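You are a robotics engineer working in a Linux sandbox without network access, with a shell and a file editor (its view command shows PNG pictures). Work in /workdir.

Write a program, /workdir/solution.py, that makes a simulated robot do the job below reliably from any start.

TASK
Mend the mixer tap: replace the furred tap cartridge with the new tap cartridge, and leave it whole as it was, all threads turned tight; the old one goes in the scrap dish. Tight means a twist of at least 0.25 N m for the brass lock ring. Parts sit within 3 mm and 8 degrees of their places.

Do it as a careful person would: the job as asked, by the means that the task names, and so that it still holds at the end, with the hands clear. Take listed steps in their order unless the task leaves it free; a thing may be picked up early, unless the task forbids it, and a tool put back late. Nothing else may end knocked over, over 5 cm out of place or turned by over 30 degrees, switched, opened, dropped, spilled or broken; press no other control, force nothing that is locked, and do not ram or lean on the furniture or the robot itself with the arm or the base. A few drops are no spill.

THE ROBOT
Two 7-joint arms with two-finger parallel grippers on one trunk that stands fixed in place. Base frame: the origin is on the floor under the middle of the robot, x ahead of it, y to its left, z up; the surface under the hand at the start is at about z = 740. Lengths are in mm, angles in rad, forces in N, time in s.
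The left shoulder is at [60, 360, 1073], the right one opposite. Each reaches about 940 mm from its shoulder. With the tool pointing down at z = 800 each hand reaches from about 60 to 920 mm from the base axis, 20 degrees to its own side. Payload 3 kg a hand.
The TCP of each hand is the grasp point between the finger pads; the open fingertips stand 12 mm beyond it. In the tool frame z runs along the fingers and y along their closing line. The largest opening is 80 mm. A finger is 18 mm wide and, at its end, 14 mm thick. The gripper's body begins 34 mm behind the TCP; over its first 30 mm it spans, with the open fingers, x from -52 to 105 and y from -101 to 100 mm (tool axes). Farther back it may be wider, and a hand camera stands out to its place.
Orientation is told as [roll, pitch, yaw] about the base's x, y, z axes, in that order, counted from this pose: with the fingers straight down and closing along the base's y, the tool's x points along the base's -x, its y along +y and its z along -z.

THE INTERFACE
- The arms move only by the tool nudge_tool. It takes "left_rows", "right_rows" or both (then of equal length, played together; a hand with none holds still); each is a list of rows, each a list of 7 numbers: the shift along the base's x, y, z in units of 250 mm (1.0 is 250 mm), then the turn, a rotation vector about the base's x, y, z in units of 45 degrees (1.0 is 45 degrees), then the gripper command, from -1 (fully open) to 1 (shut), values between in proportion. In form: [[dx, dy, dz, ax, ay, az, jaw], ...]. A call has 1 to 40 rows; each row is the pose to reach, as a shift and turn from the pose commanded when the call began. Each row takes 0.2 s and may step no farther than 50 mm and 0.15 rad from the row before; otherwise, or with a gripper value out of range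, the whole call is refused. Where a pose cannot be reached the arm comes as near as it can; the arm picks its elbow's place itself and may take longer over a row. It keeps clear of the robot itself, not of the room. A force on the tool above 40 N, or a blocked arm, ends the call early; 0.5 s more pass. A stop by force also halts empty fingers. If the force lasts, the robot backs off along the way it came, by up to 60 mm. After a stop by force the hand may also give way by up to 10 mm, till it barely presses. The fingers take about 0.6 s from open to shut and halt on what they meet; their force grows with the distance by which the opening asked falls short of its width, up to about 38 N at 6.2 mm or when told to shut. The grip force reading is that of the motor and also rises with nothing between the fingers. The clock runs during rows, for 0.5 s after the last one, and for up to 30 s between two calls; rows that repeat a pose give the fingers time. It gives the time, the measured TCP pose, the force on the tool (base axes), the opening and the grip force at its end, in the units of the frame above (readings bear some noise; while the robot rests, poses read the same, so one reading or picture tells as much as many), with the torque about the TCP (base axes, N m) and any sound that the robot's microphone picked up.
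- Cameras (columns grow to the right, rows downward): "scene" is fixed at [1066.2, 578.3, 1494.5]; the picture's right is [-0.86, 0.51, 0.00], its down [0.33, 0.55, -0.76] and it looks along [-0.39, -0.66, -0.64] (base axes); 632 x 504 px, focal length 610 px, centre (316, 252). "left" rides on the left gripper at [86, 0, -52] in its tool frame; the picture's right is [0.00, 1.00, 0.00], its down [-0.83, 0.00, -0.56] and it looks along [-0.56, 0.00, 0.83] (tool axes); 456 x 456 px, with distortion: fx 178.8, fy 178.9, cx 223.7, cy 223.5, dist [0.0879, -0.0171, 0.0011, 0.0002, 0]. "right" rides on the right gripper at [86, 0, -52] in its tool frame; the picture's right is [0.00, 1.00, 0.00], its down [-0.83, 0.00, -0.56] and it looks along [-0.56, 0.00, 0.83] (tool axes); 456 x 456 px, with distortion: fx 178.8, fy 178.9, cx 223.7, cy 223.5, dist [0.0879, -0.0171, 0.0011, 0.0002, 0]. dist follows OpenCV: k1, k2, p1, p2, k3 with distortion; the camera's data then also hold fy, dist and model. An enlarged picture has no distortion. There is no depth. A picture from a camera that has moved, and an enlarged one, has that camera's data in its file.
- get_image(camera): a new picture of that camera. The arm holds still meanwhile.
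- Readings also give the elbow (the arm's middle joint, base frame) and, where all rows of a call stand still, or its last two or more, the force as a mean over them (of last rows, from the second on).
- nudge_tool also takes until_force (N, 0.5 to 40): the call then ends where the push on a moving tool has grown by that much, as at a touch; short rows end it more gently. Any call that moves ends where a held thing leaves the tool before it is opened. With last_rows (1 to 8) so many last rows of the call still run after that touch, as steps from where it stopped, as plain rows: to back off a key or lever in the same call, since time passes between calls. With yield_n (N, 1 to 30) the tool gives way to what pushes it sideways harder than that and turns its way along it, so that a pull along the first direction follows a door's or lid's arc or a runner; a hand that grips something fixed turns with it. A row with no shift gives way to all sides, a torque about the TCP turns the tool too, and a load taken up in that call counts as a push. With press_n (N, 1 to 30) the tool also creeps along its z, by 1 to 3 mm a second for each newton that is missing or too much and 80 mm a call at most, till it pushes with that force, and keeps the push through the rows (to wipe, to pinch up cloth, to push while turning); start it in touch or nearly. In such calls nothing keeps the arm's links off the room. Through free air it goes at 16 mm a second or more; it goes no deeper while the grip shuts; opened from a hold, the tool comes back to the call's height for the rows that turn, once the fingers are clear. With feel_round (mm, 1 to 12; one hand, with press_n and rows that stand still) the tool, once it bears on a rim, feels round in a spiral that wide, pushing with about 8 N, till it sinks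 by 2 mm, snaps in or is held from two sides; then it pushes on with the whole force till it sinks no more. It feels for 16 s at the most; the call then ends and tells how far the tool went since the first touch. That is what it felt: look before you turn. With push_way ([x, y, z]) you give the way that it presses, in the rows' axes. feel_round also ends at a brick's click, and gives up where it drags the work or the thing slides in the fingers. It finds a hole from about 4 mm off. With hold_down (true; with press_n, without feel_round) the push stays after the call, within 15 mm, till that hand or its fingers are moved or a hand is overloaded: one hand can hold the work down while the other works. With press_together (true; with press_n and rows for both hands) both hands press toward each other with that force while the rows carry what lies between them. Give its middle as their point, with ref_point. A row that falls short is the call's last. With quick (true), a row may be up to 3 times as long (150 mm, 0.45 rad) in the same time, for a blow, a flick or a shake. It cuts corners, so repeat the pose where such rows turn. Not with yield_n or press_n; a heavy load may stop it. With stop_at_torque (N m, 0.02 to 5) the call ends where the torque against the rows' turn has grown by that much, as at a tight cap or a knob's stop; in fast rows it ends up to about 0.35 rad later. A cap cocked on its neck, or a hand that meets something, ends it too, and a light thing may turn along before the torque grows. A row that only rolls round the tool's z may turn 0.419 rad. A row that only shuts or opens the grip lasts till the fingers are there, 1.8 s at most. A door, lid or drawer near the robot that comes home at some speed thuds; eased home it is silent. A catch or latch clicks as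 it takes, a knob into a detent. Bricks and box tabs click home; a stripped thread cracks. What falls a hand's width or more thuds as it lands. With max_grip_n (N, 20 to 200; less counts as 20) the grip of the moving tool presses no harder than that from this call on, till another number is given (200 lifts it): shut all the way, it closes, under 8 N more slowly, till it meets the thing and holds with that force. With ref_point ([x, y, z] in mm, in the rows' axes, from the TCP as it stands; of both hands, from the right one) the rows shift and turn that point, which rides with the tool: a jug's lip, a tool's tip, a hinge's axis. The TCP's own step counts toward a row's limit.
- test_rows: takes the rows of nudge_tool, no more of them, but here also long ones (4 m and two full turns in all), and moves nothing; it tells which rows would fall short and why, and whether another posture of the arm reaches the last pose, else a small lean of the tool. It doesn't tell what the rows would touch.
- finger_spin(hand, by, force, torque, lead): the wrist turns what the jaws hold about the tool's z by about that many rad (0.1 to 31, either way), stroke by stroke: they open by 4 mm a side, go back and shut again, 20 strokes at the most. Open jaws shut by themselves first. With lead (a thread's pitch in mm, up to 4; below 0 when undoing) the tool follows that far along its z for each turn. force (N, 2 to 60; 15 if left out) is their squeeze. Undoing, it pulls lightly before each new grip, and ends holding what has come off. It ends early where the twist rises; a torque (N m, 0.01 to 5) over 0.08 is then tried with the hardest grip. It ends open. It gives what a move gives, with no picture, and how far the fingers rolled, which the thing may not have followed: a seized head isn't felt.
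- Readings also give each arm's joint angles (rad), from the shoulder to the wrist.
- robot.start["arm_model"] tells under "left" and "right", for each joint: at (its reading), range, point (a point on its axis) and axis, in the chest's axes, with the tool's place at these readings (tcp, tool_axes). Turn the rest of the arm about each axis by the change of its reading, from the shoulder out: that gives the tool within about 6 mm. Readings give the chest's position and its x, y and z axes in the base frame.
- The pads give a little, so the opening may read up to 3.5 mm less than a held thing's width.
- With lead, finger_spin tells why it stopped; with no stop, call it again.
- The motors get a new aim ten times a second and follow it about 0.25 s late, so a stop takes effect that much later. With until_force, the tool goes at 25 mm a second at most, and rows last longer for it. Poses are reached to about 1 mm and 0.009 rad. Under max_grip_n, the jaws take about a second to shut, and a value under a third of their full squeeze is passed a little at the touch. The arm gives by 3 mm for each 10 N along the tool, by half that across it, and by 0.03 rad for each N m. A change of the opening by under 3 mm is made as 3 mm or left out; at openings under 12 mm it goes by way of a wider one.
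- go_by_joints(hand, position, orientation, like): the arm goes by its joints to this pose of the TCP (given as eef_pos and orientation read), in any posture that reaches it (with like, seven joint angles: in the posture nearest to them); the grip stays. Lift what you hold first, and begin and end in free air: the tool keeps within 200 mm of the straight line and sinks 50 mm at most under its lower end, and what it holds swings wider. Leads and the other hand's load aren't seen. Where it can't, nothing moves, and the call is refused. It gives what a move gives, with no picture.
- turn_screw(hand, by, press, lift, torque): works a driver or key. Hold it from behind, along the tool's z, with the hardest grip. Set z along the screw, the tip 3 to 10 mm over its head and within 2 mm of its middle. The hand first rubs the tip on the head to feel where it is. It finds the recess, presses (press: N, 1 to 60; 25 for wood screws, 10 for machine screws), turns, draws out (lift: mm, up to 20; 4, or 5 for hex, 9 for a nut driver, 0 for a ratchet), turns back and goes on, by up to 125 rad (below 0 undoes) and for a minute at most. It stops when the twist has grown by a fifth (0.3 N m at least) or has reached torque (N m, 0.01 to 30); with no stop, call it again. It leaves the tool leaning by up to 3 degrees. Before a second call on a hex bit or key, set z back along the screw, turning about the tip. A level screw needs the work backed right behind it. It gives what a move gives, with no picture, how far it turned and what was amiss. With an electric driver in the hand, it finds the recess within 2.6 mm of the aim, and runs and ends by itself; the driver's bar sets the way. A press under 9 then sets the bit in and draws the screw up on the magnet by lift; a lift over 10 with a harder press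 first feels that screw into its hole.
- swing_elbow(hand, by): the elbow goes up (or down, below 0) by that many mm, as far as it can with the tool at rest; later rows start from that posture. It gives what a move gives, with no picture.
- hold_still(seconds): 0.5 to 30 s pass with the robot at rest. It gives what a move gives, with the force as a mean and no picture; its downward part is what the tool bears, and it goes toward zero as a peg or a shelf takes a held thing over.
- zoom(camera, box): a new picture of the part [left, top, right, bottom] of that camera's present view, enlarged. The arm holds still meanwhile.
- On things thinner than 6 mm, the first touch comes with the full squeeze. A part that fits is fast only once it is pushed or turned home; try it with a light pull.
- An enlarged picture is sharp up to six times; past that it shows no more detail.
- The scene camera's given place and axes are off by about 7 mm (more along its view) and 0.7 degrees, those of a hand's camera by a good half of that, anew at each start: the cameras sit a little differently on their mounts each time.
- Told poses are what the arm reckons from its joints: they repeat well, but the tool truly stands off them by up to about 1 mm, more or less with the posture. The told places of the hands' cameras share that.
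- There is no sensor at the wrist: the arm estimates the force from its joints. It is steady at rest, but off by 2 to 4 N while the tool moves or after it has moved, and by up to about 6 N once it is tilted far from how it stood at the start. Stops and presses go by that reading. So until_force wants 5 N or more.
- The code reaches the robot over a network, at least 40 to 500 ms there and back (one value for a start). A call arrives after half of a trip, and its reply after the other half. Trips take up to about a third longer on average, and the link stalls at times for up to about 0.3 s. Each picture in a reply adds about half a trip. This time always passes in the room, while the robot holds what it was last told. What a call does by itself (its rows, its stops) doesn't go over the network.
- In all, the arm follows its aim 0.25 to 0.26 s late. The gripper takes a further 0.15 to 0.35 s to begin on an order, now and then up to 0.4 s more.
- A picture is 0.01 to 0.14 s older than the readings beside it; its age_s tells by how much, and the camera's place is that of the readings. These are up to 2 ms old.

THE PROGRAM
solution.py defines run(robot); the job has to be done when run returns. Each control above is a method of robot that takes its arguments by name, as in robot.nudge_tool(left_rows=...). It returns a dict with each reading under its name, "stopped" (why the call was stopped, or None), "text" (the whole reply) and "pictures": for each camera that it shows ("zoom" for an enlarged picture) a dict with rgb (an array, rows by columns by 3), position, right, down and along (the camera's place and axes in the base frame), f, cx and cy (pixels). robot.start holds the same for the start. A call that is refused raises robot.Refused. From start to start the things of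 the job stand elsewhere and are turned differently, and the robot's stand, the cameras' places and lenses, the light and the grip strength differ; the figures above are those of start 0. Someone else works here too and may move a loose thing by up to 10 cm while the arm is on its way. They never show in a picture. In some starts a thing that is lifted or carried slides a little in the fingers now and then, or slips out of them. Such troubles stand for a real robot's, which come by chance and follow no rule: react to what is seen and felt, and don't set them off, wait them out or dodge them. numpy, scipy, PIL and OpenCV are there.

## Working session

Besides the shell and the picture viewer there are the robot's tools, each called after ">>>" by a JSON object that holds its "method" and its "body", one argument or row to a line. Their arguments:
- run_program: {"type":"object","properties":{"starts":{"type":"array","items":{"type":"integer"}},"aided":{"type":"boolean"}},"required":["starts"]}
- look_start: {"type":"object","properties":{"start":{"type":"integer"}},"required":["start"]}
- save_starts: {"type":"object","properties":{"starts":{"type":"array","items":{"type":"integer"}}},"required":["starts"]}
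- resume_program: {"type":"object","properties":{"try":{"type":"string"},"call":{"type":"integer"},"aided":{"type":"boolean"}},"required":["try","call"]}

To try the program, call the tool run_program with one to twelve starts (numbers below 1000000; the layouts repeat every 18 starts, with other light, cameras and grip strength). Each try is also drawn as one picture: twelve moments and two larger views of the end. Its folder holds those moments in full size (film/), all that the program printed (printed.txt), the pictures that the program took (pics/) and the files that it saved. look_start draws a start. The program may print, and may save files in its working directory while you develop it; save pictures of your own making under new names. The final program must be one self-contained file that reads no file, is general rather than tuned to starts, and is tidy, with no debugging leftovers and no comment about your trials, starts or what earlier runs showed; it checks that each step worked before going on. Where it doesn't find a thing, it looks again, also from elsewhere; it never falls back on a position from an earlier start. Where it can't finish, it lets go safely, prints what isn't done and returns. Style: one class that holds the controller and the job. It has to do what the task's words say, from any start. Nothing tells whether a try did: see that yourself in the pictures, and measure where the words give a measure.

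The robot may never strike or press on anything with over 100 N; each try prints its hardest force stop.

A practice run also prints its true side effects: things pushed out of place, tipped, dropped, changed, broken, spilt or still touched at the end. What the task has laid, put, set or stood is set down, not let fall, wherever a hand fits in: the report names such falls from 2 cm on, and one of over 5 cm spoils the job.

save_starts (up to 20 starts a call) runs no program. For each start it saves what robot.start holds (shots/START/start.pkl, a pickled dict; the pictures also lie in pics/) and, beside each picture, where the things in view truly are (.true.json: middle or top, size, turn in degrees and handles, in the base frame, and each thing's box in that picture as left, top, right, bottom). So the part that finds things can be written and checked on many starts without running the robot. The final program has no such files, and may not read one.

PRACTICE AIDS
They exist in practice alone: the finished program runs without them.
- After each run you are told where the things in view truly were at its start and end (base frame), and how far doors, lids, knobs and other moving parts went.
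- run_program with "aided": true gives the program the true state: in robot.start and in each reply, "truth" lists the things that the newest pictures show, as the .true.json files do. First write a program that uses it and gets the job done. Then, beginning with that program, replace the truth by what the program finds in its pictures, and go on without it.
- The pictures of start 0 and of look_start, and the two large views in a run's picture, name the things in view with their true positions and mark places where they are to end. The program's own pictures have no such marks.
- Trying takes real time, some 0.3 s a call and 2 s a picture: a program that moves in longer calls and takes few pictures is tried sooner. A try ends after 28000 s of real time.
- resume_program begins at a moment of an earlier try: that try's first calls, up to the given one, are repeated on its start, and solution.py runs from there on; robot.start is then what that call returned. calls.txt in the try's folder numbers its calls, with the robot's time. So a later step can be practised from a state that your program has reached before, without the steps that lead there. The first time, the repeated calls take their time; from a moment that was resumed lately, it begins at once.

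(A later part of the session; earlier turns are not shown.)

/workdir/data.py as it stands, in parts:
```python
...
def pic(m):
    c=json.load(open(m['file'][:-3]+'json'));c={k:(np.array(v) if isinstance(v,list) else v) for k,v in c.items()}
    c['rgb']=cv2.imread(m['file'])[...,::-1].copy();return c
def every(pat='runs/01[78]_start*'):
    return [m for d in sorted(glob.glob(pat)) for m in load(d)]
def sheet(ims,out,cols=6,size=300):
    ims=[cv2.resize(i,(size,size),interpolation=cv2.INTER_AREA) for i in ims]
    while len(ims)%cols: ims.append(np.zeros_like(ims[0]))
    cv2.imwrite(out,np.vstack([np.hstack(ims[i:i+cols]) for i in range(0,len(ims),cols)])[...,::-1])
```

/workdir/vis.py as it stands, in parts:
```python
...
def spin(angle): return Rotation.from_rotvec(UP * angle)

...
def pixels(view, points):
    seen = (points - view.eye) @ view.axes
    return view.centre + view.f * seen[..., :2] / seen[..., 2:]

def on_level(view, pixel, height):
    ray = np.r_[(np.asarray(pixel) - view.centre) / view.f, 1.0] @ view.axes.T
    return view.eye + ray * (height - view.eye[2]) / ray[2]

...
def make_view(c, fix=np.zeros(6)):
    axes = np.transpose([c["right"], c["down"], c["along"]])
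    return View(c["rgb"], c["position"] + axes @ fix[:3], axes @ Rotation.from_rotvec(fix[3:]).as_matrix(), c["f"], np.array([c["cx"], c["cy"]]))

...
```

```bash
cd /workdir && cat aided.py vis.py data.py v1.py off.py t5.py lv.sh; nproc; free -g
```

```text
import json, traceback
NAMES={'lever':'tap lever','dome':'chrome dome','ring':'brass lock ring','old cartridge':'furred tap cartridge','new cartridge':'new tap cartridge','dish':'scrap dish','tap':'mixer tap body'}
class Proxy:
    def __init__(s,r):
        s.r=r;s.start=r.start;s.Refused=r.Refused;s.n=0;s.log=open('log.txt','w');s.truth={};s.note(r.start);s.meta=[];s.last=r.start
    def note(s,rep):
        t=rep.get('truth')
        if isinstance(t,dict): t=t['things']
        for x in t or []: s.truth[x['name']]=x
    def __getattr__(s,name):
        def f(**kw):
            rep=getattr(s.r,name)(**kw);s.n+=1;s.note(rep)
            st='/'.join(fr.name for fr in traceback.extract_stack()[:-1] if fr.name not in('run','mend','<module>','nudge') and 'solution' in fr.filename)
            if name=='nudge_tool':
                s.last=rep
                h='left' if 'left_rows' in kw else 'right';r=np.array(kw[h+'_rows'][-1])
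                ex=[t[:150] for t in rep['text'].split('\n') if not t.startswith(('left_','right_','chest','time','right joints','left joints'))]
                print(s.n,rep['time'],st,h[0],len(kw[h+'_rows']),(r[:3]*250).round(1).tolist(),round(r[5]*np.pi/4,2),{k:v for k,v in kw.items() if 'rows' not in k} or '','->',rep[h+'_eef_pos'],rep[h+'_orientation'],'F',rep[h+'_ft_force'],'Tz',rep[h+'_torque'][2],'w',rep[h+'_gripper_width'],'g',rep[h+'_grip_force'],'el',rep[h+'_elbow'][2],ex or '',file=s.log,flush=True)
            else:
                print(s.n,st,name,kw,file=s.log,flush=True)
                t=rep.get('truth')
                if isinstance(t,dict): t=t['things']
                s.meta.append(dict(n=s.n,st=st,kw=kw,tag=s.__dict__.get('tag'),now={k:v for k,v in s.last.items() if k.startswith(('left_','right_'))},truth=t))
                if t: print('     ',[(x['name'][:7],x.get('centre',x.get('top')),x.get('yaw'),x.get('tilt')) for x in t if x['name'] in NAMES.values()],file=s.log,flush=True)
                json.dump(s.meta,open('meta.json','w'))
            return rep
        return f
def project(cam,P):
    P=np.atleast_2d(np.asarray(P,float))-np.asarray(cam['position'])
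    x=P@np.asarray(cam['right']);y=P@np.asarray(cam['down']);z=P@np.asarray(cam['along'])
    x=x/z;y=y/z
    k1,k2,p1,p2,k3=cam['dist'];r2=x*x+y*y;g=1+k1*r2+k2*r2*r2
    return np.c_[cam['cx']+cam['f']*x*g,cam['cy']+cam['f']*y*g]
class Aided(TapMender):
    def zoom(s,h,P,r,tag):
        p=s.tcp(h);T=(s.turn(h)*TOOL_DOWN).as_matrix()
        cam=dict(position=p+T@[86,0,-52],right=T@[0,1,0],down=T@[-.8275,0,-.5615],along=T@[-.5615,0,.8275],**{k:s.robot.start['pictures'][h][k] for k in ('f','cx','cy','dist')})
        half=int(np.clip(r*179/np.dot(P-cam['position'],cam['along']),38,228))
        u,v=np.clip(project(cam,P)[0],half,456-half).astype(int).tolist()
        s.robot.tag=tag
        s.robot.zoom(camera=h,box=[u-half,v-half,u+half,v+half])
    def true(s,name):
        t=s.robot.truth[NAMES[name]];c=np.array(t['centre'],float);c[2]=t['foot_top_z'][0];yaw=np.radians(t['yaw'])
        if t['tilt']>10: raise RuntimeError(name+' is tilted '+str(t))
        if name=='lever':
            yaw-=np.pi/2;c-=spin(yaw).apply([26.5,0,0])
        return Place(c,yaw if name in('lever','new cartridge') else s.places[name].yaw if name in s.places else 0.)
    def survey(s):
        s.robot.tag='survey';s.robot.get_image(camera='scene')
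        d=s.robot.truth['chrome dome']['centre']
        s.places['tap']=Place(np.array([d[0],d[1],MAT_Z]),0.)
        s.places['dish']=Place(np.array([d[0]-35.,d[1]+165,MAT_Z]),0.)
        s.places['new cartridge']=s.true('new cartridge')
        L=s.robot.truth['mixer tap leaflet'];y=np.radians(L['yaw']-90)
        s.leaflet=Place(np.r_[L['centre'][:2],740.]+spin(y).apply([96.5,0,0]),y)
    def ground(s,p):
        x,y,_=local(p,s.places['tap'])
        if abs(x-35)<140-32 and abs(y)<230-32: return MAT_Z
        if -210<x<140 and abs(y)>230+32: return TABLE_Z
    def clutter(s,P,m):
        x,y,_=local(P,s.places['tap']).T
        return np.where((abs(x+90)<150+m)&(abs(y+465)<115+m),np.where(y<-365+m,860.,775.),0.)
    def calibrate(s,h):
        T=s.places['tap'].foot*[1,1,0]+UP*919;s.axis[h]=T.copy()
        lo,hi=s.yaw_range(h,T);sg=1 if h=='right' else -1
        s.travel(h,T+UP*130,0.)
        s.robot.tag='wide';s.robot.get_image(camera=h)
        s.zoom(h,T-UP*137,130,'block')
        for d,yaws in((130,(0,sg*2.6)),(42,(sg*2.6,0))):
            L=s.lean(h,T+UP*d)
            for y in yaws:
                if abs(y-s.yaw(h))>1: s.roll(h,y-s.yaw(h))
                else: s.move(h,T+L.apply(UP)*d,L*spin(y))
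                s.zoom(h,T,30,'cal')
    def find(s,h,name,place):
        s.zoom(h,place.foot+UP*(10 if name=='dish' else PARTS[name].height/2),90 if name=='dish' else 42,'find '+name)
        if name=='dish':
            t=s.robot.truth.get('scrap dish') or s.robot.truth['mixer scrap'];c=t.get('centre') or t['top'];p=Place(np.array([c[0],c[1],MAT_Z]),0.)
        else:
            s.robot.get_image(camera='scene')
            p=s.true(name)
        if np.linalg.norm(p.foot-place.foot)>3: print('MOVED',name,p.foot-place.foot,p.yaw-place.yaw)
        return p
    def find_on_tap(s,h,name):
        z=919 if name=='lever' else 885
        s.zoom(h,s.on_axis(h,z),36,'tap '+name)
        t=s.robot.truth.get('mixer tap body')
        if t:
            y=np.radians(t['yaw']-90);c=np.array(t['centre'],float)-spin(y).apply([27.4,0,0])
            if np.abs(c-s.axis[h])[:2].max()>1.0: print('TAP MOVED',(c-s.axis[h])[:2].round(1),t['yaw']);return c
        return s.axis[h]
    def snapshot(s,h,name,tag):
        s.zoom(h,s.tcp(h)-UP*(15 if 'cart' in name else 3),38,'hand '+name+' '+tag)
        t=s.robot.truth.get(NAMES[name])
        if t:
            c=np.array(t['centre'],float)
            if name=='lever': c-=spin(np.radians(t['yaw']-90)).apply([26.5,0,0])
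            d=(c-s.tcp(h))[:2];hz=s.tcp(h)[2]-t['foot_top_z'][0]-PARTS[name].hold
            if abs(d).max()>1.5 or abs(hz)>2 or t['tilt']>2: print(tag,name,d.round(1),round(hz,1),'tilt',t['tilt'],'w',s.width(h),'call',s.robot.n,end=' | ')
            print('      ',tag,name,(c-s.tcp(h))[:2].round(1),round(s.tcp(h)[2]-t['foot_top_z'][0],1),'tilt',t['tilt'],'w',s.width(h),file=s.robot.log)
def run(robot):
    r=Proxy(robot);m=Aided(r)
    try: m.mend()
    except RuntimeError as e:
        print('FAIL',e,r.n);traceback.print_exc(file=r.log);r.log.flush();r.get_image(camera='scene')
    print('time',m.now['time'],'calls',r.n)
from collections import namedtuple
import cv2
import numpy as np
from scipy.ndimage import map_coordinates
from scipy.optimize import least_squares, minimize
from scipy.spatial.transform import Rotation
UP = np.array([0.0, 0.0, 1.0])
def spin(angle): return Rotation.from_rotvec(UP * angle)

# outside, bore: (height, radius) profiles of a turned body; rims: its sharp circles as (height, radius[, y]);
# boxes: (x from, x to, y from, y to, z from, z to); lines: further edges as runs of points.
Shape = namedtuple("Shape", "outside bore rims boxes lines", defaults=((),) * 5)
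View = namedtuple("View", "rgb eye axes f centre")
DIRECTIONS = 16

def pixels(view, points):
    seen = (points - view.eye) @ view.axes
    return view.centre + view.f * seen[..., :2] / seen[..., 2:]

def on_level(view, pixel, height):
    ray = np.r_[(np.asarray(pixel) - view.centre) / view.f, 1.0] @ view.axes.T
    return view.eye + ray * (height - view.eye[2]) / ray[2]

def is_inside(shape, points):
    x, y, z = np.moveaxis(points, -1, 0)
    inside = np.zeros(x.shape, bool)
    if shape.outside:
        radius = np.hypot(x, y)
        inside = radius < np.interp(z, *np.transpose(shape.outside), left=0, right=0) - 0.2
        if shape.bore:
            inside &= radius > np.interp(z, *np.transpose(shape.bore), left=-1, right=-1) + 0.2
    for x0, x1, y0, y1, z0, z1 in shape.boxes:
        inside |= (x0 < x) & (x < x1) & (y0 < y) & (y < y1) & (z0 < z) & (z < z1)
    return inside

def outline(shape, eye, spacing, screens=()):
    """Short pieces of the edges of a shape that can be seen from a point in its own frame."""
    runs = [np.array(line, float) for line in shape.lines]
    for height, radius, *offset in shape.rims:
        angles = np.linspace(0, 2 * np.pi, int(max(2 * np.pi * radius / spacing, 12)))
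        runs.append(np.c_[radius * np.cos(angles), radius * np.sin(angles) + sum(offset), np.full(len(angles), height)])
    for x0, x1, y0, y1, z0, z1 in shape.boxes:
        corners = [(x0, y0), (x1, y0), (x1, y1), (x0, y1), (x0, y0)]
        runs += [np.array([(x, y, z) for x, y in corners]) for z in (z0, z1)]
        runs += [np.array([(x, y, z0), (x, y, z1)]) for x, y in corners[:4]]
    if shape.outside:
        z, radius = np.transpose(shape.outside)
        heights = np.arange(z[0] + 0.1, z[-1], 0.4)
        radii = np.interp(heights, z, radius)
        cosine = (radii + np.gradient(radii, heights) * (eye[2] - heights)) / np.hypot(eye[0], eye[1])
        for side in (-1, 1):
            angles = np.arctan2(eye[1], eye[0]) + side * np.arccos(np.where(np.abs(cosine) < 1, cosine, np.nan))
            runs.append(np.c_[radii * np.cos(angles), radii * np.sin(angles), heights])
    middles, ways = [], []
    for run in runs:
        run = run[np.isfinite(run).all(axis=1)]
        length = np.r_[0, np.cumsum(np.linalg.norm(np.diff(run, axis=0), axis=1))]
        if length[-1] > spacing:
            steps = np.linspace(0, length[-1], int(max(length[-1] / spacing, 3)) + 1)
            points = np.transpose([np.interp(steps, length, run[:, axis]) for axis in range(3)])
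            middles.append((points[1:] + points[:-1]) / 2)
            ways.append(np.diff(points, axis=0))
    middles, ways = np.concatenate(middles), np.concatenate(ways)
    sight = (eye - middles) / np.linalg.norm(eye - middles, axis=1, keepdims=True)
    rays = middles[:, None] + sight[:, None] * np.geomspace(0.8, 90, 40)[:, None]
    hidden = is_inside(shape, rays).any(axis=1)
    for screen, height in screens:
        hidden |= is_inside(screen, rays - UP * height).any(axis=1)
    return middles[~hidden], ways[~hidden]

def edge_maps(rgb):
    """For each direction, how clearly an edge with that normal passes through each pixel (0 to 1)."""
    image = cv2.GaussianBlur(np.sqrt(rgb.astype(np.float32) + 10), (0, 0), 1.2)
    dx, dy = cv2.Sobel(image, -1, 1, 0), cv2.Sobel(image, -1, 0, 1)
    xx, xy, yy = (dx * dx).sum(axis=2), (dx * dy).sum(axis=2), (dy * dy).sum(axis=2)
    strength = np.sqrt(xx + yy)
    ridge = np.maximum(strength - cv2.GaussianBlur(strength, (0, 0), 2.5), 0)
    ridge /= ridge + 0.15 * strength + 0.6 * np.median(strength) + 0.02
    normal = np.arctan2(2 * xy, xx - yy) / 2
    return np.array([ridge * np.cos(normal - angle) ** 24 for angle in np.arange(DIRECTIONS) * np.pi / DIRECTIONS], np.float32)

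def edge_score(view, maps, points, ways, order=1):
    """How well edge pieces in the base frame lie on a picture's edges; leading axes of points are kept."""
    at = pixels(view, points)
    middle = points.reshape(-1, *points.shape[-2:]).mean(axis=0)
    along = pixels(view, middle + ways) - pixels(view, middle)
    direction = np.round(np.arctan2(along[:, 0], -along[:, 1]) / np.pi * DIRECTIONS) % DIRECTIONS
    values = map_coordinates(maps, [np.broadcast_to(direction, at.shape[:-1]), at[..., 1], at[..., 0]], order=order)
    weights = np.linalg.norm(along, axis=1)
    return values @ weights / weights.sum()

def blurred(maps, sigma):
    return np.array([cv2.GaussianBlur(layer, (0, 0), sigma) for layer in maps])

def match(view, shape, origin, attitudes, reach, screens=(), spacing=1.5, free_yaw=True):
    """Slides a shape on its level in each attitude over a picture; returns the best (score, origin, attitude)."""
    maps = edge_maps(view.rgb)
    scale = view.f / np.linalg.norm(origin - view.eye)
    step = max(reach / 22, 2.0 / scale)
    coarse, fine = blurred(maps, 0.6 * step * scale), blurred(maps, 0.8)
    line = np.arange(-reach, reach + step / 2, step)
    grid = origin + np.stack(np.meshgrid(line, line, [0.0]), axis=-1).reshape(-1, 3)
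    def edges(origin, attitude, spacing):
        points, ways = outline(shape, attitude.inv().apply(view.eye - origin), spacing, screens)
        return attitude.apply(points), attitude.apply(ways)
    guesses = []
    for attitude in attitudes:
        points, ways = edges(origin, attitude, 2 * spacing)
        scores = edge_score(view, coarse, grid[:, None] + points, ways, order=0)
        for _ in range(3):
            best = scores.argmax()
            guesses.append((scores[best], grid[best], attitude))
            scores[np.linalg.norm(grid - grid[best], axis=1) < 2.5 * step] = 0
    results = []
    for _, origin, attitude in sorted(guesses, key=lambda guess: -guess[0])[:6]:
        for layers, size in ((coarse, step), (fine, 1.5 / scale)):
            points, ways = edges(origin, attitude, spacing)
            lever = np.linalg.norm(points[:, :2], axis=1).mean()
            def misfit(change):
                turn = spin(change[2] / lever * free_yaw)
                return -edge_score(view, layers, origin + [change[0], change[1], 0] + turn.apply(points), turn.apply(ways))
            fit = minimize(misfit, np.zeros(3), method="Nelder-Mead", options=dict(initial_simplex=np.r_[[np.zeros(3)], np.eye(3) * size], xatol=size / 15, fatol=1))
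            origin, attitude = origin + [fit.x[0], fit.x[1], 0], spin(fit.x[2] / lever * free_yaw) * attitude
        results.append((-fit.fun, origin, attitude))
    return max(results, key=lambda result: result[0])

def make_view(c, fix=np.zeros(6)):
    axes = np.transpose([c["right"], c["down"], c["along"]])
    return View(c["rgb"], c["position"] + axes @ fix[:3], axes @ Rotation.from_rotvec(fix[3:]).as_matrix(), c["f"], np.array([c["cx"], c["cy"]]))

def draw(view, shape, origin, attitude, screens=(), k=2, spacing=1.0):
    im=cv2.resize(view.rgb,None,fx=k,fy=k,interpolation=cv2.INTER_CUBIC)
    p,w=outline(shape, attitude.inv().apply(view.eye - origin), spacing, screens)
    for u,v in pixels(view,origin+attitude.apply(p)): cv2.circle(im,(int(round((u+.5)*k-.5)),int(round((v+.5)*k-.5))),1,(255,0,255),-1)
    return im
import json,glob,os,numpy as np,cv2
def load(d):
    M=json.load(open(f'{d}/meta.json'));F=[f for f in sorted(glob.glob(f'{d}/pics/*.png')) if not os.path.basename(f).startswith('000')]
    assert len(F)>=len(M),(d,len(F),len(M))
    for m,f in zip(M,F):
        m['file']=f;m['run']=d.split('/')[-1];m['hand']=m['kw']['camera']
        m['T']={t['name']:t for t in m['truth'] or []}
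    return M
def pic(m):
    c=json.load(open(m['file'][:-3]+'json'));c={k:(np.array(v) if isinstance(v,list) else v) for k,v in c.items()}
    c['rgb']=cv2.imread(m['file'])[...,::-1].copy();return c
def every(pat='runs/01[78]_start*'):
    return [m for d in sorted(glob.glob(pat)) for m in load(d)]
def sheet(ims,out,cols=6,size=300):
    ims=[cv2.resize(i,(size,size),interpolation=cv2.INTER_AREA) for i in ims]
    while len(ims)%cols: ims.append(np.zeros_like(ims[0]))
    cv2.imwrite(out,np.vstack([np.hstack(ims[i:i+cols]) for i in range(0,len(ims),cols)])[...,::-1])
from vis import *
from data import *
import time
A=every()
LEVER=Shape(outside=[(0,21.3),(20,21.3),(25,16)],rims=[(25,16),(25,2.2,3.9),(25,2.2,-3.9)])
ims=[]
for m in [m for m in A if m['tag']=='cal'][:8]+[m for m in A if m['tag']=='cal'][40:44]:
    v=make_view(pic(m));T=np.r_[m['T']['chrome dome']['centre'][:2],894.]
    t=time.time();s,o,a=match(v,LEVER,T,[spin(0)],12);print(round(s,2),(o-T).round(1),round(a.as_rotvec()[2],3),round(time.time()-t,2))
    ims.append(draw(v,LEVER,o,a))
sheet(ims,'tmp/m.png',4,456)
"offline planner harness"
import pickle,sys,numpy as np
exec(open('core.py').read()+open('aided.py').read())
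from t1 import truth
class Fake:
    def __init__(s,i):
        s.start=pickle.load(open(f'shots/{i}/start.pkl','rb'));s.truth=truth(i)
    def get_image(s,**k): pass
from off import *
import re,glob
def clr(m,h,p):
    shoulder, wrist = m.shoulder[h], m.wrist(h, p)
    span = min(np.linalg.norm(wrist - shoulder), m.upper_arm + m.forearm - 1.0)
    along = (wrist - shoulder) / np.linalg.norm(wrist - shoulder)
    across = UP - along * along[2]
    ahead = (span ** 2 + m.upper_arm ** 2 - m.forearm ** 2) / (2 * span)
    elbow = shoulder + along * ahead + across / np.linalg.norm(across) * np.sqrt(m.upper_arm ** 2 - ahead ** 2)
    side=np.cross(UP,along);side/=np.linalg.norm(side);side*=-np.sign(shoulder[1])
    P=np.concatenate([np.linspace(elbow,wrist,20)+side*o for o in (0,45,90)])
    x,y,z=local(P,m.leaflet).T
    return np.linalg.norm([x + LEAFLET_BACK, np.maximum(np.abs(y) - LEAFLET_HALF, 0), z - LEAFLET_RISE], axis=0).min()
if __name__=='__main__':
  for d in sorted(glob.glob('runs/01[78]_start*')):
    i=int(d.split('start')[1])%18;m=Aided(Fake(i));m.survey();res=[]
    for l in open(d+'/log.txt'):
        k=re.match(r'(\d+) [\d.]+ (\S+) ([lr]) .*-> (\[.*?\])',l)
        if k:
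            h='left' if k[3]=='l' else 'right';p=np.array(eval(k[4]))
            if m.slack(h,p)>0: res.append((round(clr(m,h,p)),'T' if 'leant' in l else '',k[2].split('/')[0][:7],k[3]))
    res=sorted(set(res));o={}
    for r in res: o.setdefault(r[1:],[]).append(r[0])
    print(i,[(k,v if k[0] else v[0]) for k,v in o.items() if v[0]<90])
#!/bin/bash
# lv.sh run from to
grep -v '^      ' runs/$1/log.txt | awk -v a=$2 -v b=$3 '$1>=a && $1<=b' | grep -v -E 'zoom|get_image' | sed -E -e 's/^([0-9]+) [0-9.]+ ([a-z_]+\/)*([a-z_]+\/[a-z_]+) /\1 \3 /' -e 's/stopped in row ([0-9]+) \([a-z]+ hand\): /STOP\1 /' -e "s/the force on the tool changed by as much.*/touch/" -e 's/, /,/g' | cut -c1-${4:-230}
2
               total        used        free      shared  buff/cache   available
Mem:               3           0           3           0           0           3
Swap:              0           0           0
```

```bash
cd /workdir && python3 -c "
from data import *
A=every()
import collections
print(collections.Counter(m['tag'] for m in A))
print(sorted(set(m['run'] for m in A)))
R=[m for m in A if m['run']=='018_start109' and m['hand']!='scene']
print([(m['tag'],m['hand'][0]) for m in R])
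sheet([pic(m)['rgb'] for m in R][:36],'tmp/m.png',6,300)
"; ls runs
```

```text
Counter({'cal': 80, 'wide': 20, 'block': 20, 'find ring': 20, 'find new cartridge': 16, 'tap lever': 13, 'hand lever off': 11, 'survey': 10, 'hand old cartridge down': 10, 'hand lever down': 9, 'tap dome': 9, 'hand dome off': 9, 'hand dome down': 9, 'tap ring': 9, 'hand ring off': 9, 'hand ring down': 9, 'tap old cartridge': 9, 'hand old cartridge off': 9, 'find dish': 9, 'find lever': 9, 'hand new cartridge up': 8, 'tap under new cartridge': 8, 'hand new cartridge on': 8, 'hand new cartridge in': 8, 'find dome': 8, 'hand ring up': 4, 'tap under ring': 4, 'hand ring on': 4, 'hand dome up': 4, 'tap under dome': 4, 'hand dome on': 4, 'hand lever up': 3, 'tap under lever': 3, 'hand lever on': 3})
['017_start18', '017_start30', '018_start101', '018_start102', '018_start103', '018_start104', '018_start105', '018_start109', '018_start110', '018_start115']
[('wide', 'r'), ('block', 'r'), ('cal', 'r'), ('cal', 'r'), ('cal', 'r'), ('cal', 'r'), ('wide', 'l'), ('block', 'l'), ('cal', 'l'), ('cal', 'l'), ('cal', 'l'), ('cal', 'l'), ('tap lever', 'l'), ('hand lever off', 'l'), ('hand lever down', 'l'), ('tap dome', 'l'), ('hand dome off', 'l'), ('hand dome down', 'l'), ('tap ring', 'l'), ('hand ring off', 'l'), ('hand ring down', 'l'), ('tap old cartridge', 'l'), ('hand old cartridge off', 'l'), ('find dish', 'l'), ('hand old cartridge down', 'l'), ('find new cartridge', 'r'), ('hand new cartridge up', 'r'), ('tap under new cartridge', 'r'), ('hand new cartridge on', 'r'), ('hand new cartridge in', 'r'), ('find ring', 'l'), ('hand ring up', 'l'), ('tap under ring', 'l'), ('hand ring on', 'l'), ('find dome', 'l'), ('hand dome up', 'l'), ('tap under dome', 'l'), ('hand dome on', 'l'), ('find lever', 'l'),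 ('hand lever up', 'l'), ('tap under lever', 'l'), ('hand lever on', 'l'), ('tap lever', 'l')]
002_start3
003_start14
004_start14
005_start14
006_start14
008_start14
009_start14
010_start14
011_start14
012_start14
013_start14
014_start10
014_start16
014_start6
014_start8
015_start0
015_start12
016_start0
017_start18
017_start30
018_start101
018_start102
018_start103
018_start104
018_start105
018_start109
018_start110
018_start115
```

View /workdir/tmp/m.png

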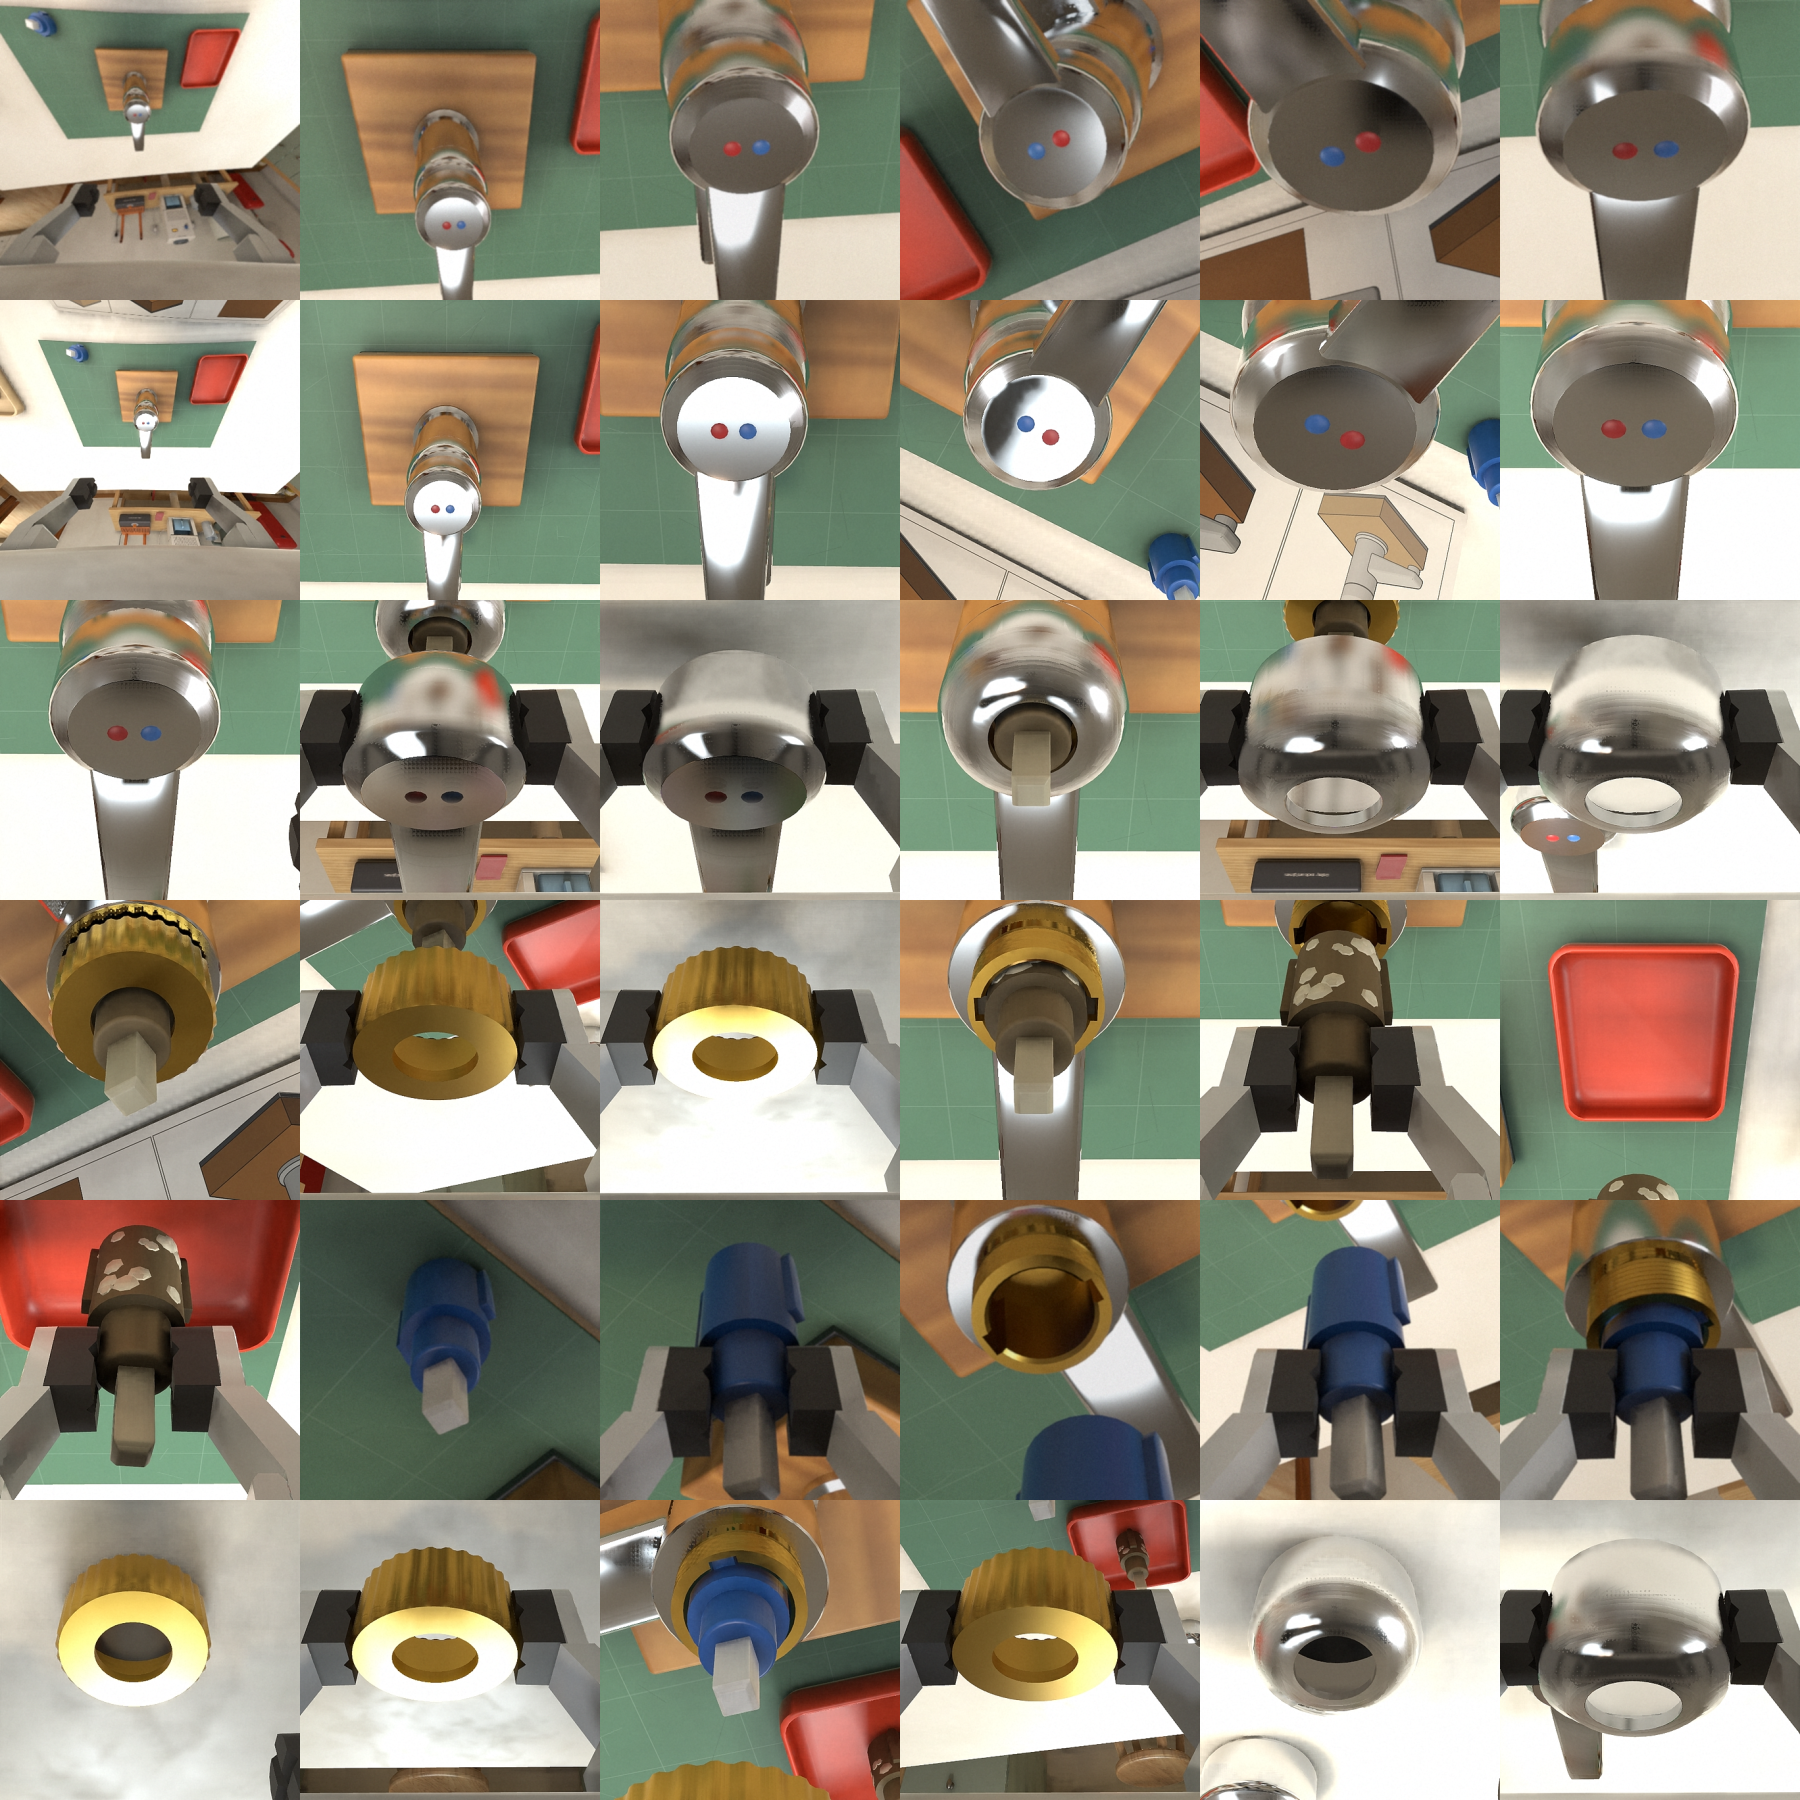

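```bash
cd /workdir && cat > cal.py <<'EOF'
from vis import *
from data import *
import pickle
def blobs(mask, least):
    "centre and area of the hull of each patch"
    contours,_=cv2.findContours(cv2.morphologyEx(mask.astype(np.uint8),cv2.MORPH_OPEN,np.ones((2,2))),cv2.RETR_EXTERNAL,cv2.CHAIN_APPROX_NONE)
    out=[]
    for c in contours:
        m=cv2.moments(cv2.convexHull(c))
        if m['m00']>least: out.append((np.array([m['m10'],m['m01']])/m['m00']-0.5,m['m00']))
    return out
def tints(rgb):
    c=np.log(cv2.GaussianBlur(rgb.astype(np.float32),(0,0),1.0)+8)
    r,g,b=np.moveaxis(c,-1,0)
    return r-np.maximum(g,b), b-np.maximum(r,g), r,g,b
def dots(view,z=919.):
    red,blue,r,g,b=tints(view.rgb)
    R=[(p,a) for p,a in blobs((red>0.3)&(g-b<0.5*red),20)]
    B=[(p,a) for p,a in blobs(b-r>0.3,20)]
    best=None
    for p,a in R:
        for q,c in B:
            P,Q=on_level(view,p,z),on_level(view,q,z)
            d=np.linalg.norm(P-Q);px=np.linalg.norm(p-q)
            e=abs(np.log(d/7.8))*2+abs(np.log(a/c))+abs(np.log(np.sqrt(a*c)/(0.2*px*px)))
            if best is None or e<best[0]: best=(e,p,q,d,a/c,np.sqrt(a*c)/px/px)
    return best
if __name__=='__main__':
    A=every();ims=[]
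    for m in [m for m in A if m['tag'] in('cal',)]:
        v=make_view(pic(m));b=dots(v)
        print(m['run'],m['hand'],None if b is None else np.round([b[0],b[3],b[4],b[5]],2))
        if b:
            c=((b[1]+b[2])/2).astype(int);im=cv2.resize(v.rgb,None,fx=4,fy=4,interpolation=cv2.INTER_CUBIC)
            for p in b[1:3]: cv2.circle(im,tuple(np.round((p+.5)*4-.5).astype(int).tolist()),4,(0,255,0),-1)
            ims.append(im[max(c[1]*4-260,0):c[1]*4+260,max(c[0]*4-260,0):c[0]*4+260])
    sheet(ims,'tmp/m.png',10,180)
EOF
python3 cal.py | awk '{printf "%s | ", $0} NR%2==0{print ""}'
```

```text
017_start18 right [0.36 8.01 1.03 0.26] | 017_start18 right [0.53 7.98 0.97 0.31] | 
017_start18 right [0.4  7.84 1.05 0.28] | 017_start18 right [0.06 7.83 1.01 0.21] | 
017_start18 left [0.54 8.51 1.05 0.27] | 017_start18 left [0.61 8.56 0.89 0.27] | 
017_start18 left [0.65 8.96 1.02 0.28] | 017_start18 left [0.54 8.98 1.07 0.24] | 
017_start30 left [0.48 7.93 1.17 0.27] | 017_start30 left [0.39 8.03 0.96 0.27] | 
017_start30 left [0.48 8.04 0.98 0.3 ] | 017_start30 left [0.17 7.93 1.12 0.2 ] | 
017_start30 right [0.27 7.82 1.04 0.25] | 017_start30 right [0.51 7.85 1.13 0.29] | 
017_start30 right [0.46 7.66 1.18 0.26] | 017_start30 right [0.27 7.65 1.12 0.23] | 
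018_start101 right [0.39 8.45 0.96 0.24] | 018_start101 right [0.47 8.45 0.94 0.26] | 
018_start101 right [0.63 8.89 1.16 0.25] | 018_start101 right [0.44 8.82 1.1  0.22] | 
018_start101 left [0.33 7.95 1.08 0.25] | 018_start101 left [0.39 8.   0.93 0.26] | 
018_start101 left [0.47 7.88 1.16 0.27] | 018_start101 left [0.35 7.85 1.22 0.23] | 
018_start102 left [0.63 8.16 1.31 0.26] | 018_start102 left [0.46 8.24 0.99 0.28] | 
018_start102 left [0.62 8.47 1.05 0.3 ] | 018_start102 left [0.42 8.38 1.24 0.19] | 
018_start102 right [0.23 7.89 1.01 0.24] | 018_start102 right [0.51 7.86 1.14 0.29] | 
018_start102 right [0.48 7.76 1.27 0.25] | 018_start102 right [0.28 7.8  1.18 0.22] | 
018_start103 right [0.25 8.05 0.97 0.23] | 018_start103 right [0.3  8.03 0.98 0.25] | 
018_start103 right [0.42 7.98 1.18 0.25] | 018_start103 right [0.19 8.02 1.09 0.21] | 
018_start103 left [0.27 8.01 0.94 0.23] | 018_start103 left [0.31 8.05 0.94 0.24] | 
018_start103 left [0.37 8.   1.05 0.26] | 018_start103 left [0.26 8.03 1.11 0.22] | 
018_start104 right [0.13 7.85 1.05 0.21] | 018_start104 right [0.41 7.9  1.13 0.26] | 
018_start104 right [0.53 7.69 1.31 0.25] | 018_start104 right [0.29 7.71 1.21 0.21] | 
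018_start104 left [0.36 8.18 1.06 0.25] | 018_start104 left [0.28 8.21 0.94 0.22] | 
018_start104 left [0.43 8.28 1.07 0.26] | 018_start104 left [0.37 8.34 1.17 0.22] | 
018_start105 right [0.44 8.06 0.77 0.22] | 018_start105 right [0.49 8.07 0.83 0.25] | 
018_start105 right [0.45 8.04 1.12 0.26] | 018_start105 right [0.24 8.08 1.05 0.23] | 
018_start105 left [0.56 8.41 0.76 0.23] | 018_start105 left [0.51 8.43 0.81 0.23] | 
018_start105 left [0.52 8.81 0.98 0.26] | 018_start105 left [0.38 8.81 1.03 0.22] | 
018_start109 right [0.54 8.03 1.26 0.26] | 018_start109 right [0.61 8.04 1.14 0.3 ] | 
018_start109 right [0.68 8.14 1.29 0.28] | 018_start109 right [0.3  8.12 1.18 0.19] | 
018_start109 left [0.24 7.87 0.98 0.25] | 018_start109 left [0.35 7.9  0.89 0.24] | 
018_start109 left [0.32 7.73 1.06 0.26] | 018_start109 left [0.23 7.74 1.13 0.22] | 
018_start110 right [0.57 8.1  0.72 0.24] | 018_start110 right [0.59 8.07 0.77 0.26] | 
018_start110 right [0.44 8.1  1.11 0.26] | 018_start110 right [0.24 8.13 1.03 0.23] | 
018_start110 left [0.46 7.85 0.75 0.24] | 018_start110 left [0.66 7.89 0.64 0.24] | 
018_start110 left [0.34 7.64 1.01 0.27] | 018_start110 left [0.19 7.71 1.06 0.22] | 
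018_start115 right [0.31 7.88 1.08 0.25] | 018_start115 right [0.43 7.87 1.05 0.29] | 
018_start115 right [0.43 7.75 1.16 0.26] | 018_start115 right [0.19 7.62 1.11 0.21] | 
018_start115 left [0.3  8.27 1.04 0.23] | 018_start115 left [0.41 8.33 0.95 0.25] | 
018_start115 left [0.5  8.48 1.08 0.26] | 018_start115 left [0.41 8.55 1.14 0.22] | 
```

View /workdir/tmp/m.png

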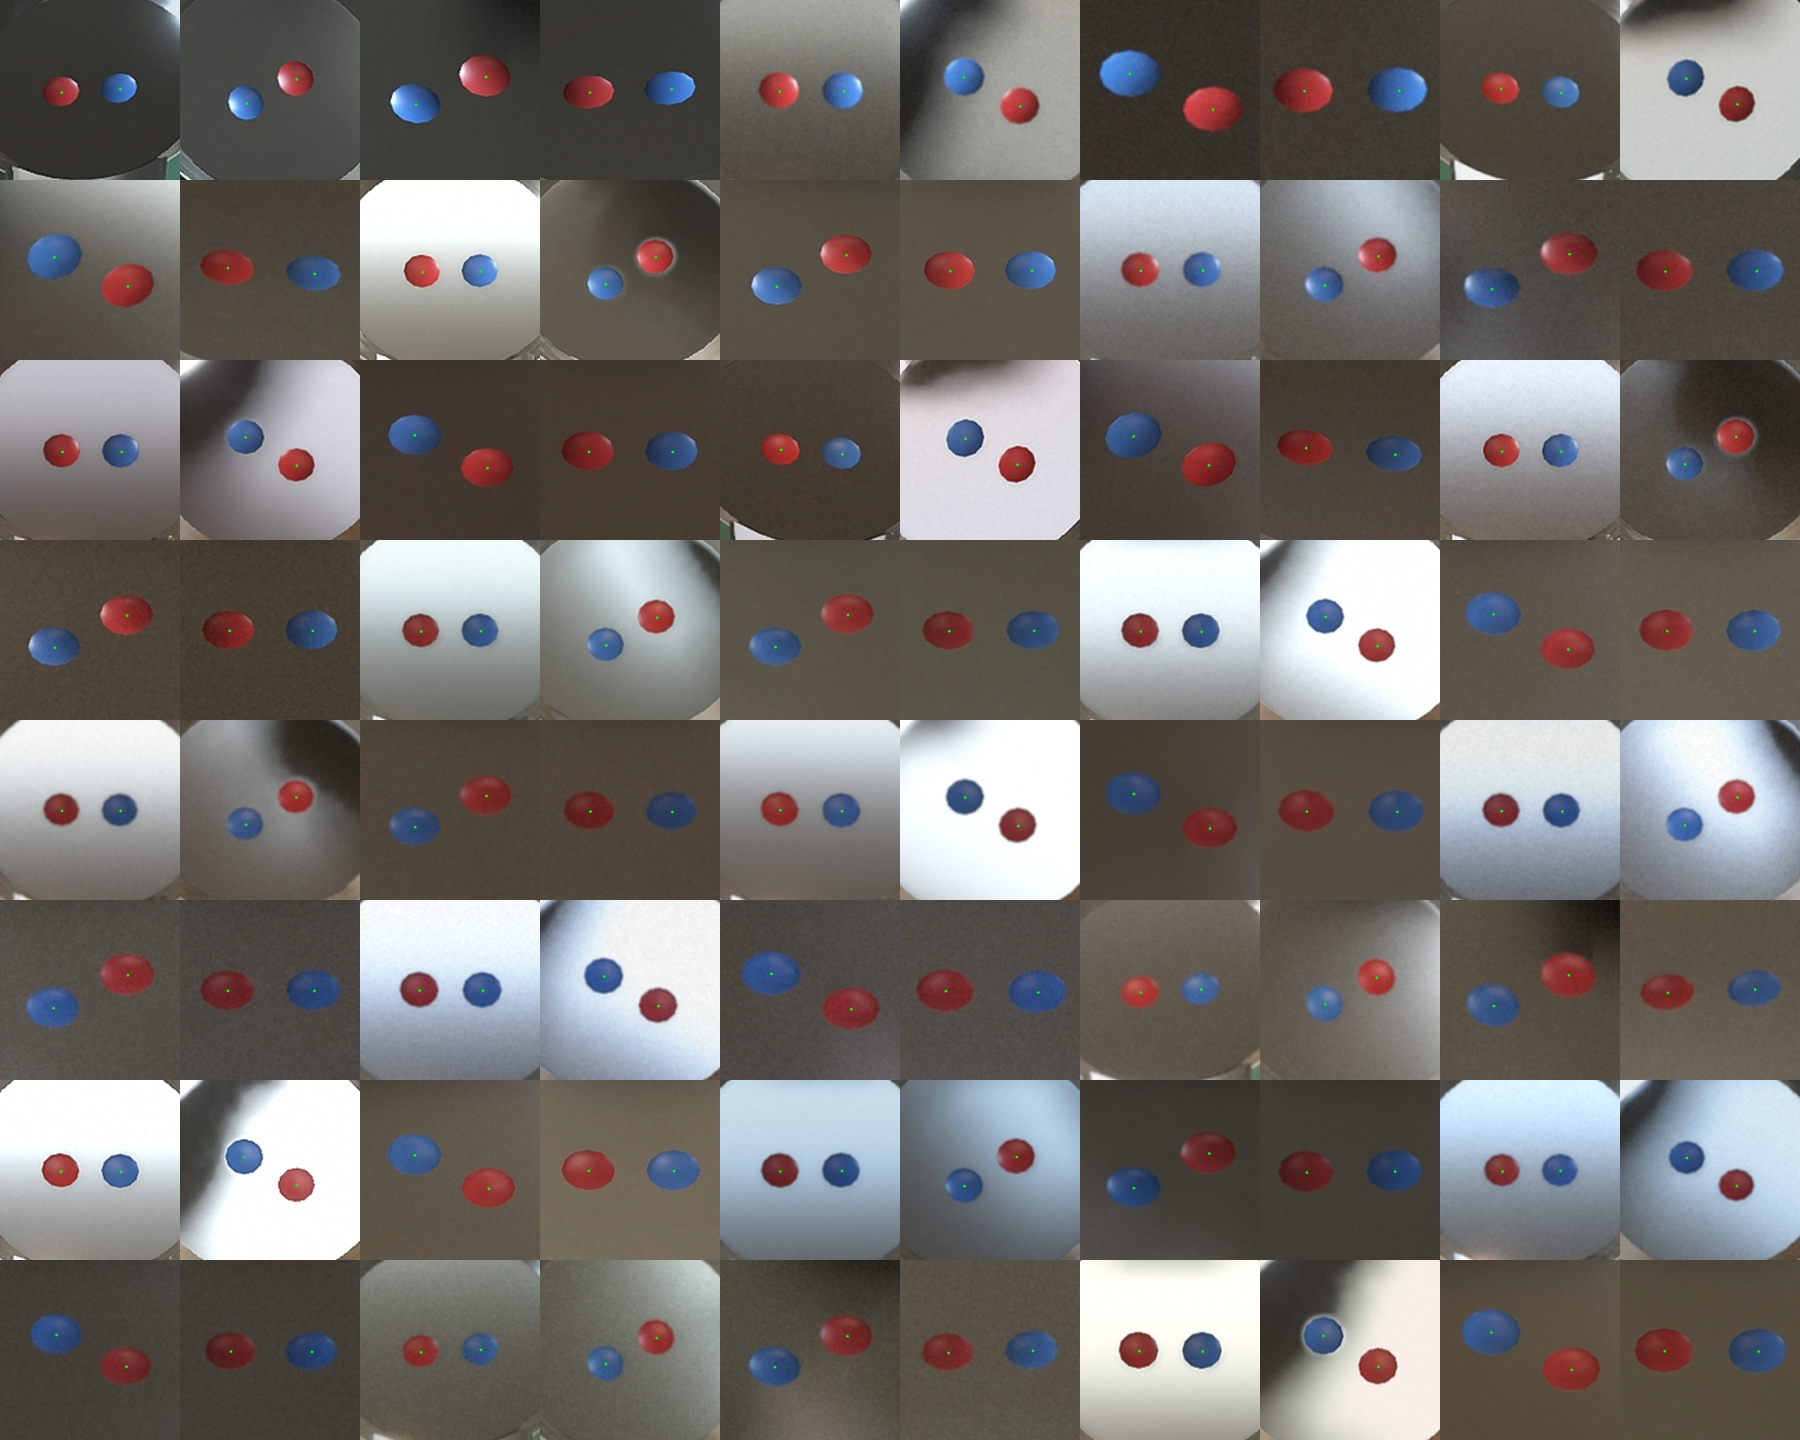

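```bash
cd /workdir && cat > cal2.py <<'EOF'
from cal import *
A=every();FIX={}
def bundle(cams,obs,start,sp=8.0,z=919.2,sz=0.7):
    def res(x):
        P=np.r_[x[6:8],x[9]]+np.outer([-.5,.5],spin(x[8]).apply([0,sp,0]))
        r=[]
        for c,o in zip(cams,obs):
            v=make_view(c,x[:6]);e=(pixels(v,P)-o)*np.linalg.norm(P[0]-v.eye)/v.f
            r+=[e.mean(0)/0.15,(e[1]-e[0])/0.05]
        return np.r_[np.ravel(r),x[:3]/4,x[3:6]/0.007,(x[9]-z)/sz]
    f=least_squares(res,np.r_[np.zeros(6),start[:2],0,z],x_scale=[1,1,1,.01,.01,.01,1,1,.01,1])
    return f.x,f.fun
if __name__=='__main__':
  for sp in (8.0,):
    for run in sorted(set(m['run'] for m in A)):
        for h in ('left','right'):
            M=[m for m in A if m['run']==run and m['hand']==h and m['tag']=='cal']
            C=[pic(m) for m in M];O=[np.array(dots(make_view(c))[1:3]) for c in C]
            T=np.array(M[0]['T']['chrome dome']['centre'])
            x,r=bundle(C,O,T,sp)
            FIX[run,h]=(x[:6],x[6:8]-T[:2],x[9]-919.2)
            print(run[4:],h[0],x[:3].round(1),np.degrees(x[3:6]).round(2),'err',(x[6:8]-T[:2]).round(2),'yaw',round(np.degrees(x[8])-(M[0]['T']['tap lever']['yaw']-90),2),'z',x[9].round(1),'rms',r[:16].std().round(2),M[0]['T']['mixer tap body']['yaw'])
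    pickle.dump(FIX,open('fix.pkl','wb'))
EOF
python3 cal2.py
```

```text
start18 l [ 1.7  1.3 12. ] [0.37 0.27 0.14] err [0.22 0.5 ] yaw 0.58 z 919.5 rms 0.84 90.0
start18 r [-1.  -2.4 -5. ] [0.3  0.04 0.03] err [-0.05  0.11] yaw -0.04 z 919.5 rms 0.69 90.0
start30 l [-2.   3.6  2.5] [-0.15 -0.22 -0.18] err [0.29 0.49] yaw 0.17 z 919.0 rms 0.74 90.0
start30 r [ 2.7  0.2 -6.6] [0.67 0.08 0.01] err [ 0.78 -0.31] yaw 0.32 z 919.1 rms 0.3 90.0
start101 l [ 2.1 -0.2 -2.3] [0.21 0.33 0.18] err [-0.12  0.88] yaw -0.24 z 919.1 rms 0.75 90.0
start101 r [ 0.8 -3.9  7.2] [0.29 0.04 0.01] err [ 0.5 -0.3] yaw 0.16 z 919.4 rms 0.62 90.0
start102 l [-2.6  1.1  5.1] [-0.06 -0.13 -0.02] err [ 0.19 -0.53] yaw -0.22 z 920.0 rms 0.81 90.0
start102 r [-3.5 -0.5 -3.3] [-0.15 -0.12 -0.01] err [0.17 0.12] yaw -0.05 z 919.1 rms 0.57 90.0
start103 l [0.5 3.7 2.5] [-0.03 -0.32 -0.23] err [ 0.39 -0.25] yaw -0.04 z 919.2 rms 0.3 90.0
start103 r [ 0.2 -1.7 -1.5] [0.12 0.2  0.14] err [-0.01 -0.65] yaw -0.18 z 919.2 rms 0.51 90.0
start104 l [2.2 2.4 4.9] [ 0.19  0.04 -0.01] err [-0.42 -1.4 ] yaw -0.17 z 919.6 rms 0.59 90.0
start104 r [ 0.4 -0.4 -4.8] [0.12 0.06 0.03] err [0.07 0.22] yaw -0.44 z 919.1 rms 0.36 90.0
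start105 l [ 0.9 -0.8  9.4] [0.   0.04 0.01] err [0.58 0.18] yaw -0.18 z 919.5 rms 0.38 90.0
start105 r [-0.   1.5  1.3] [ 0.25 -0.12 -0.07] err [ 0.17 -0.36] yaw -0.34 z 919.2 rms 0.3 90.0
start109 l [ 3.8  4.6 -0.2] [-0.33  0.18  0.05] err [0.38 0.36] yaw 0.01 z 919.3 rms 0.74 90.0
start109 r [0.1 1.7 2.1] [0.2  0.33 0.16] err [ 1.11 -0.33] yaw -0.13 z 919.1 rms 0.5 90.0
start110 l [-1.1 -1.  -6.4] [0.49 0.02 0.03] err [1.1  0.53] yaw -0.03 z 919.1 rms 0.67 90.0
start110 r [2.5 3.9 3.8] [ 0.16  0.   -0.04] err [ 0.69 -0.29] yaw 0.35 z 919.2 rms 0.49 90.0
start115 l [-0.4  6.6 10.8] [ 0.1   0.01 -0.01] err [-0.21  1.31] yaw -0.18 z 919.4 rms 0.8 90.0
start115 r [ 3.9  4.4 -1.5] [ 0.06 -0.05 -0.09] err [-0.18  0.29] yaw -0.33 z 919.0 rms 0.44 90.0
```

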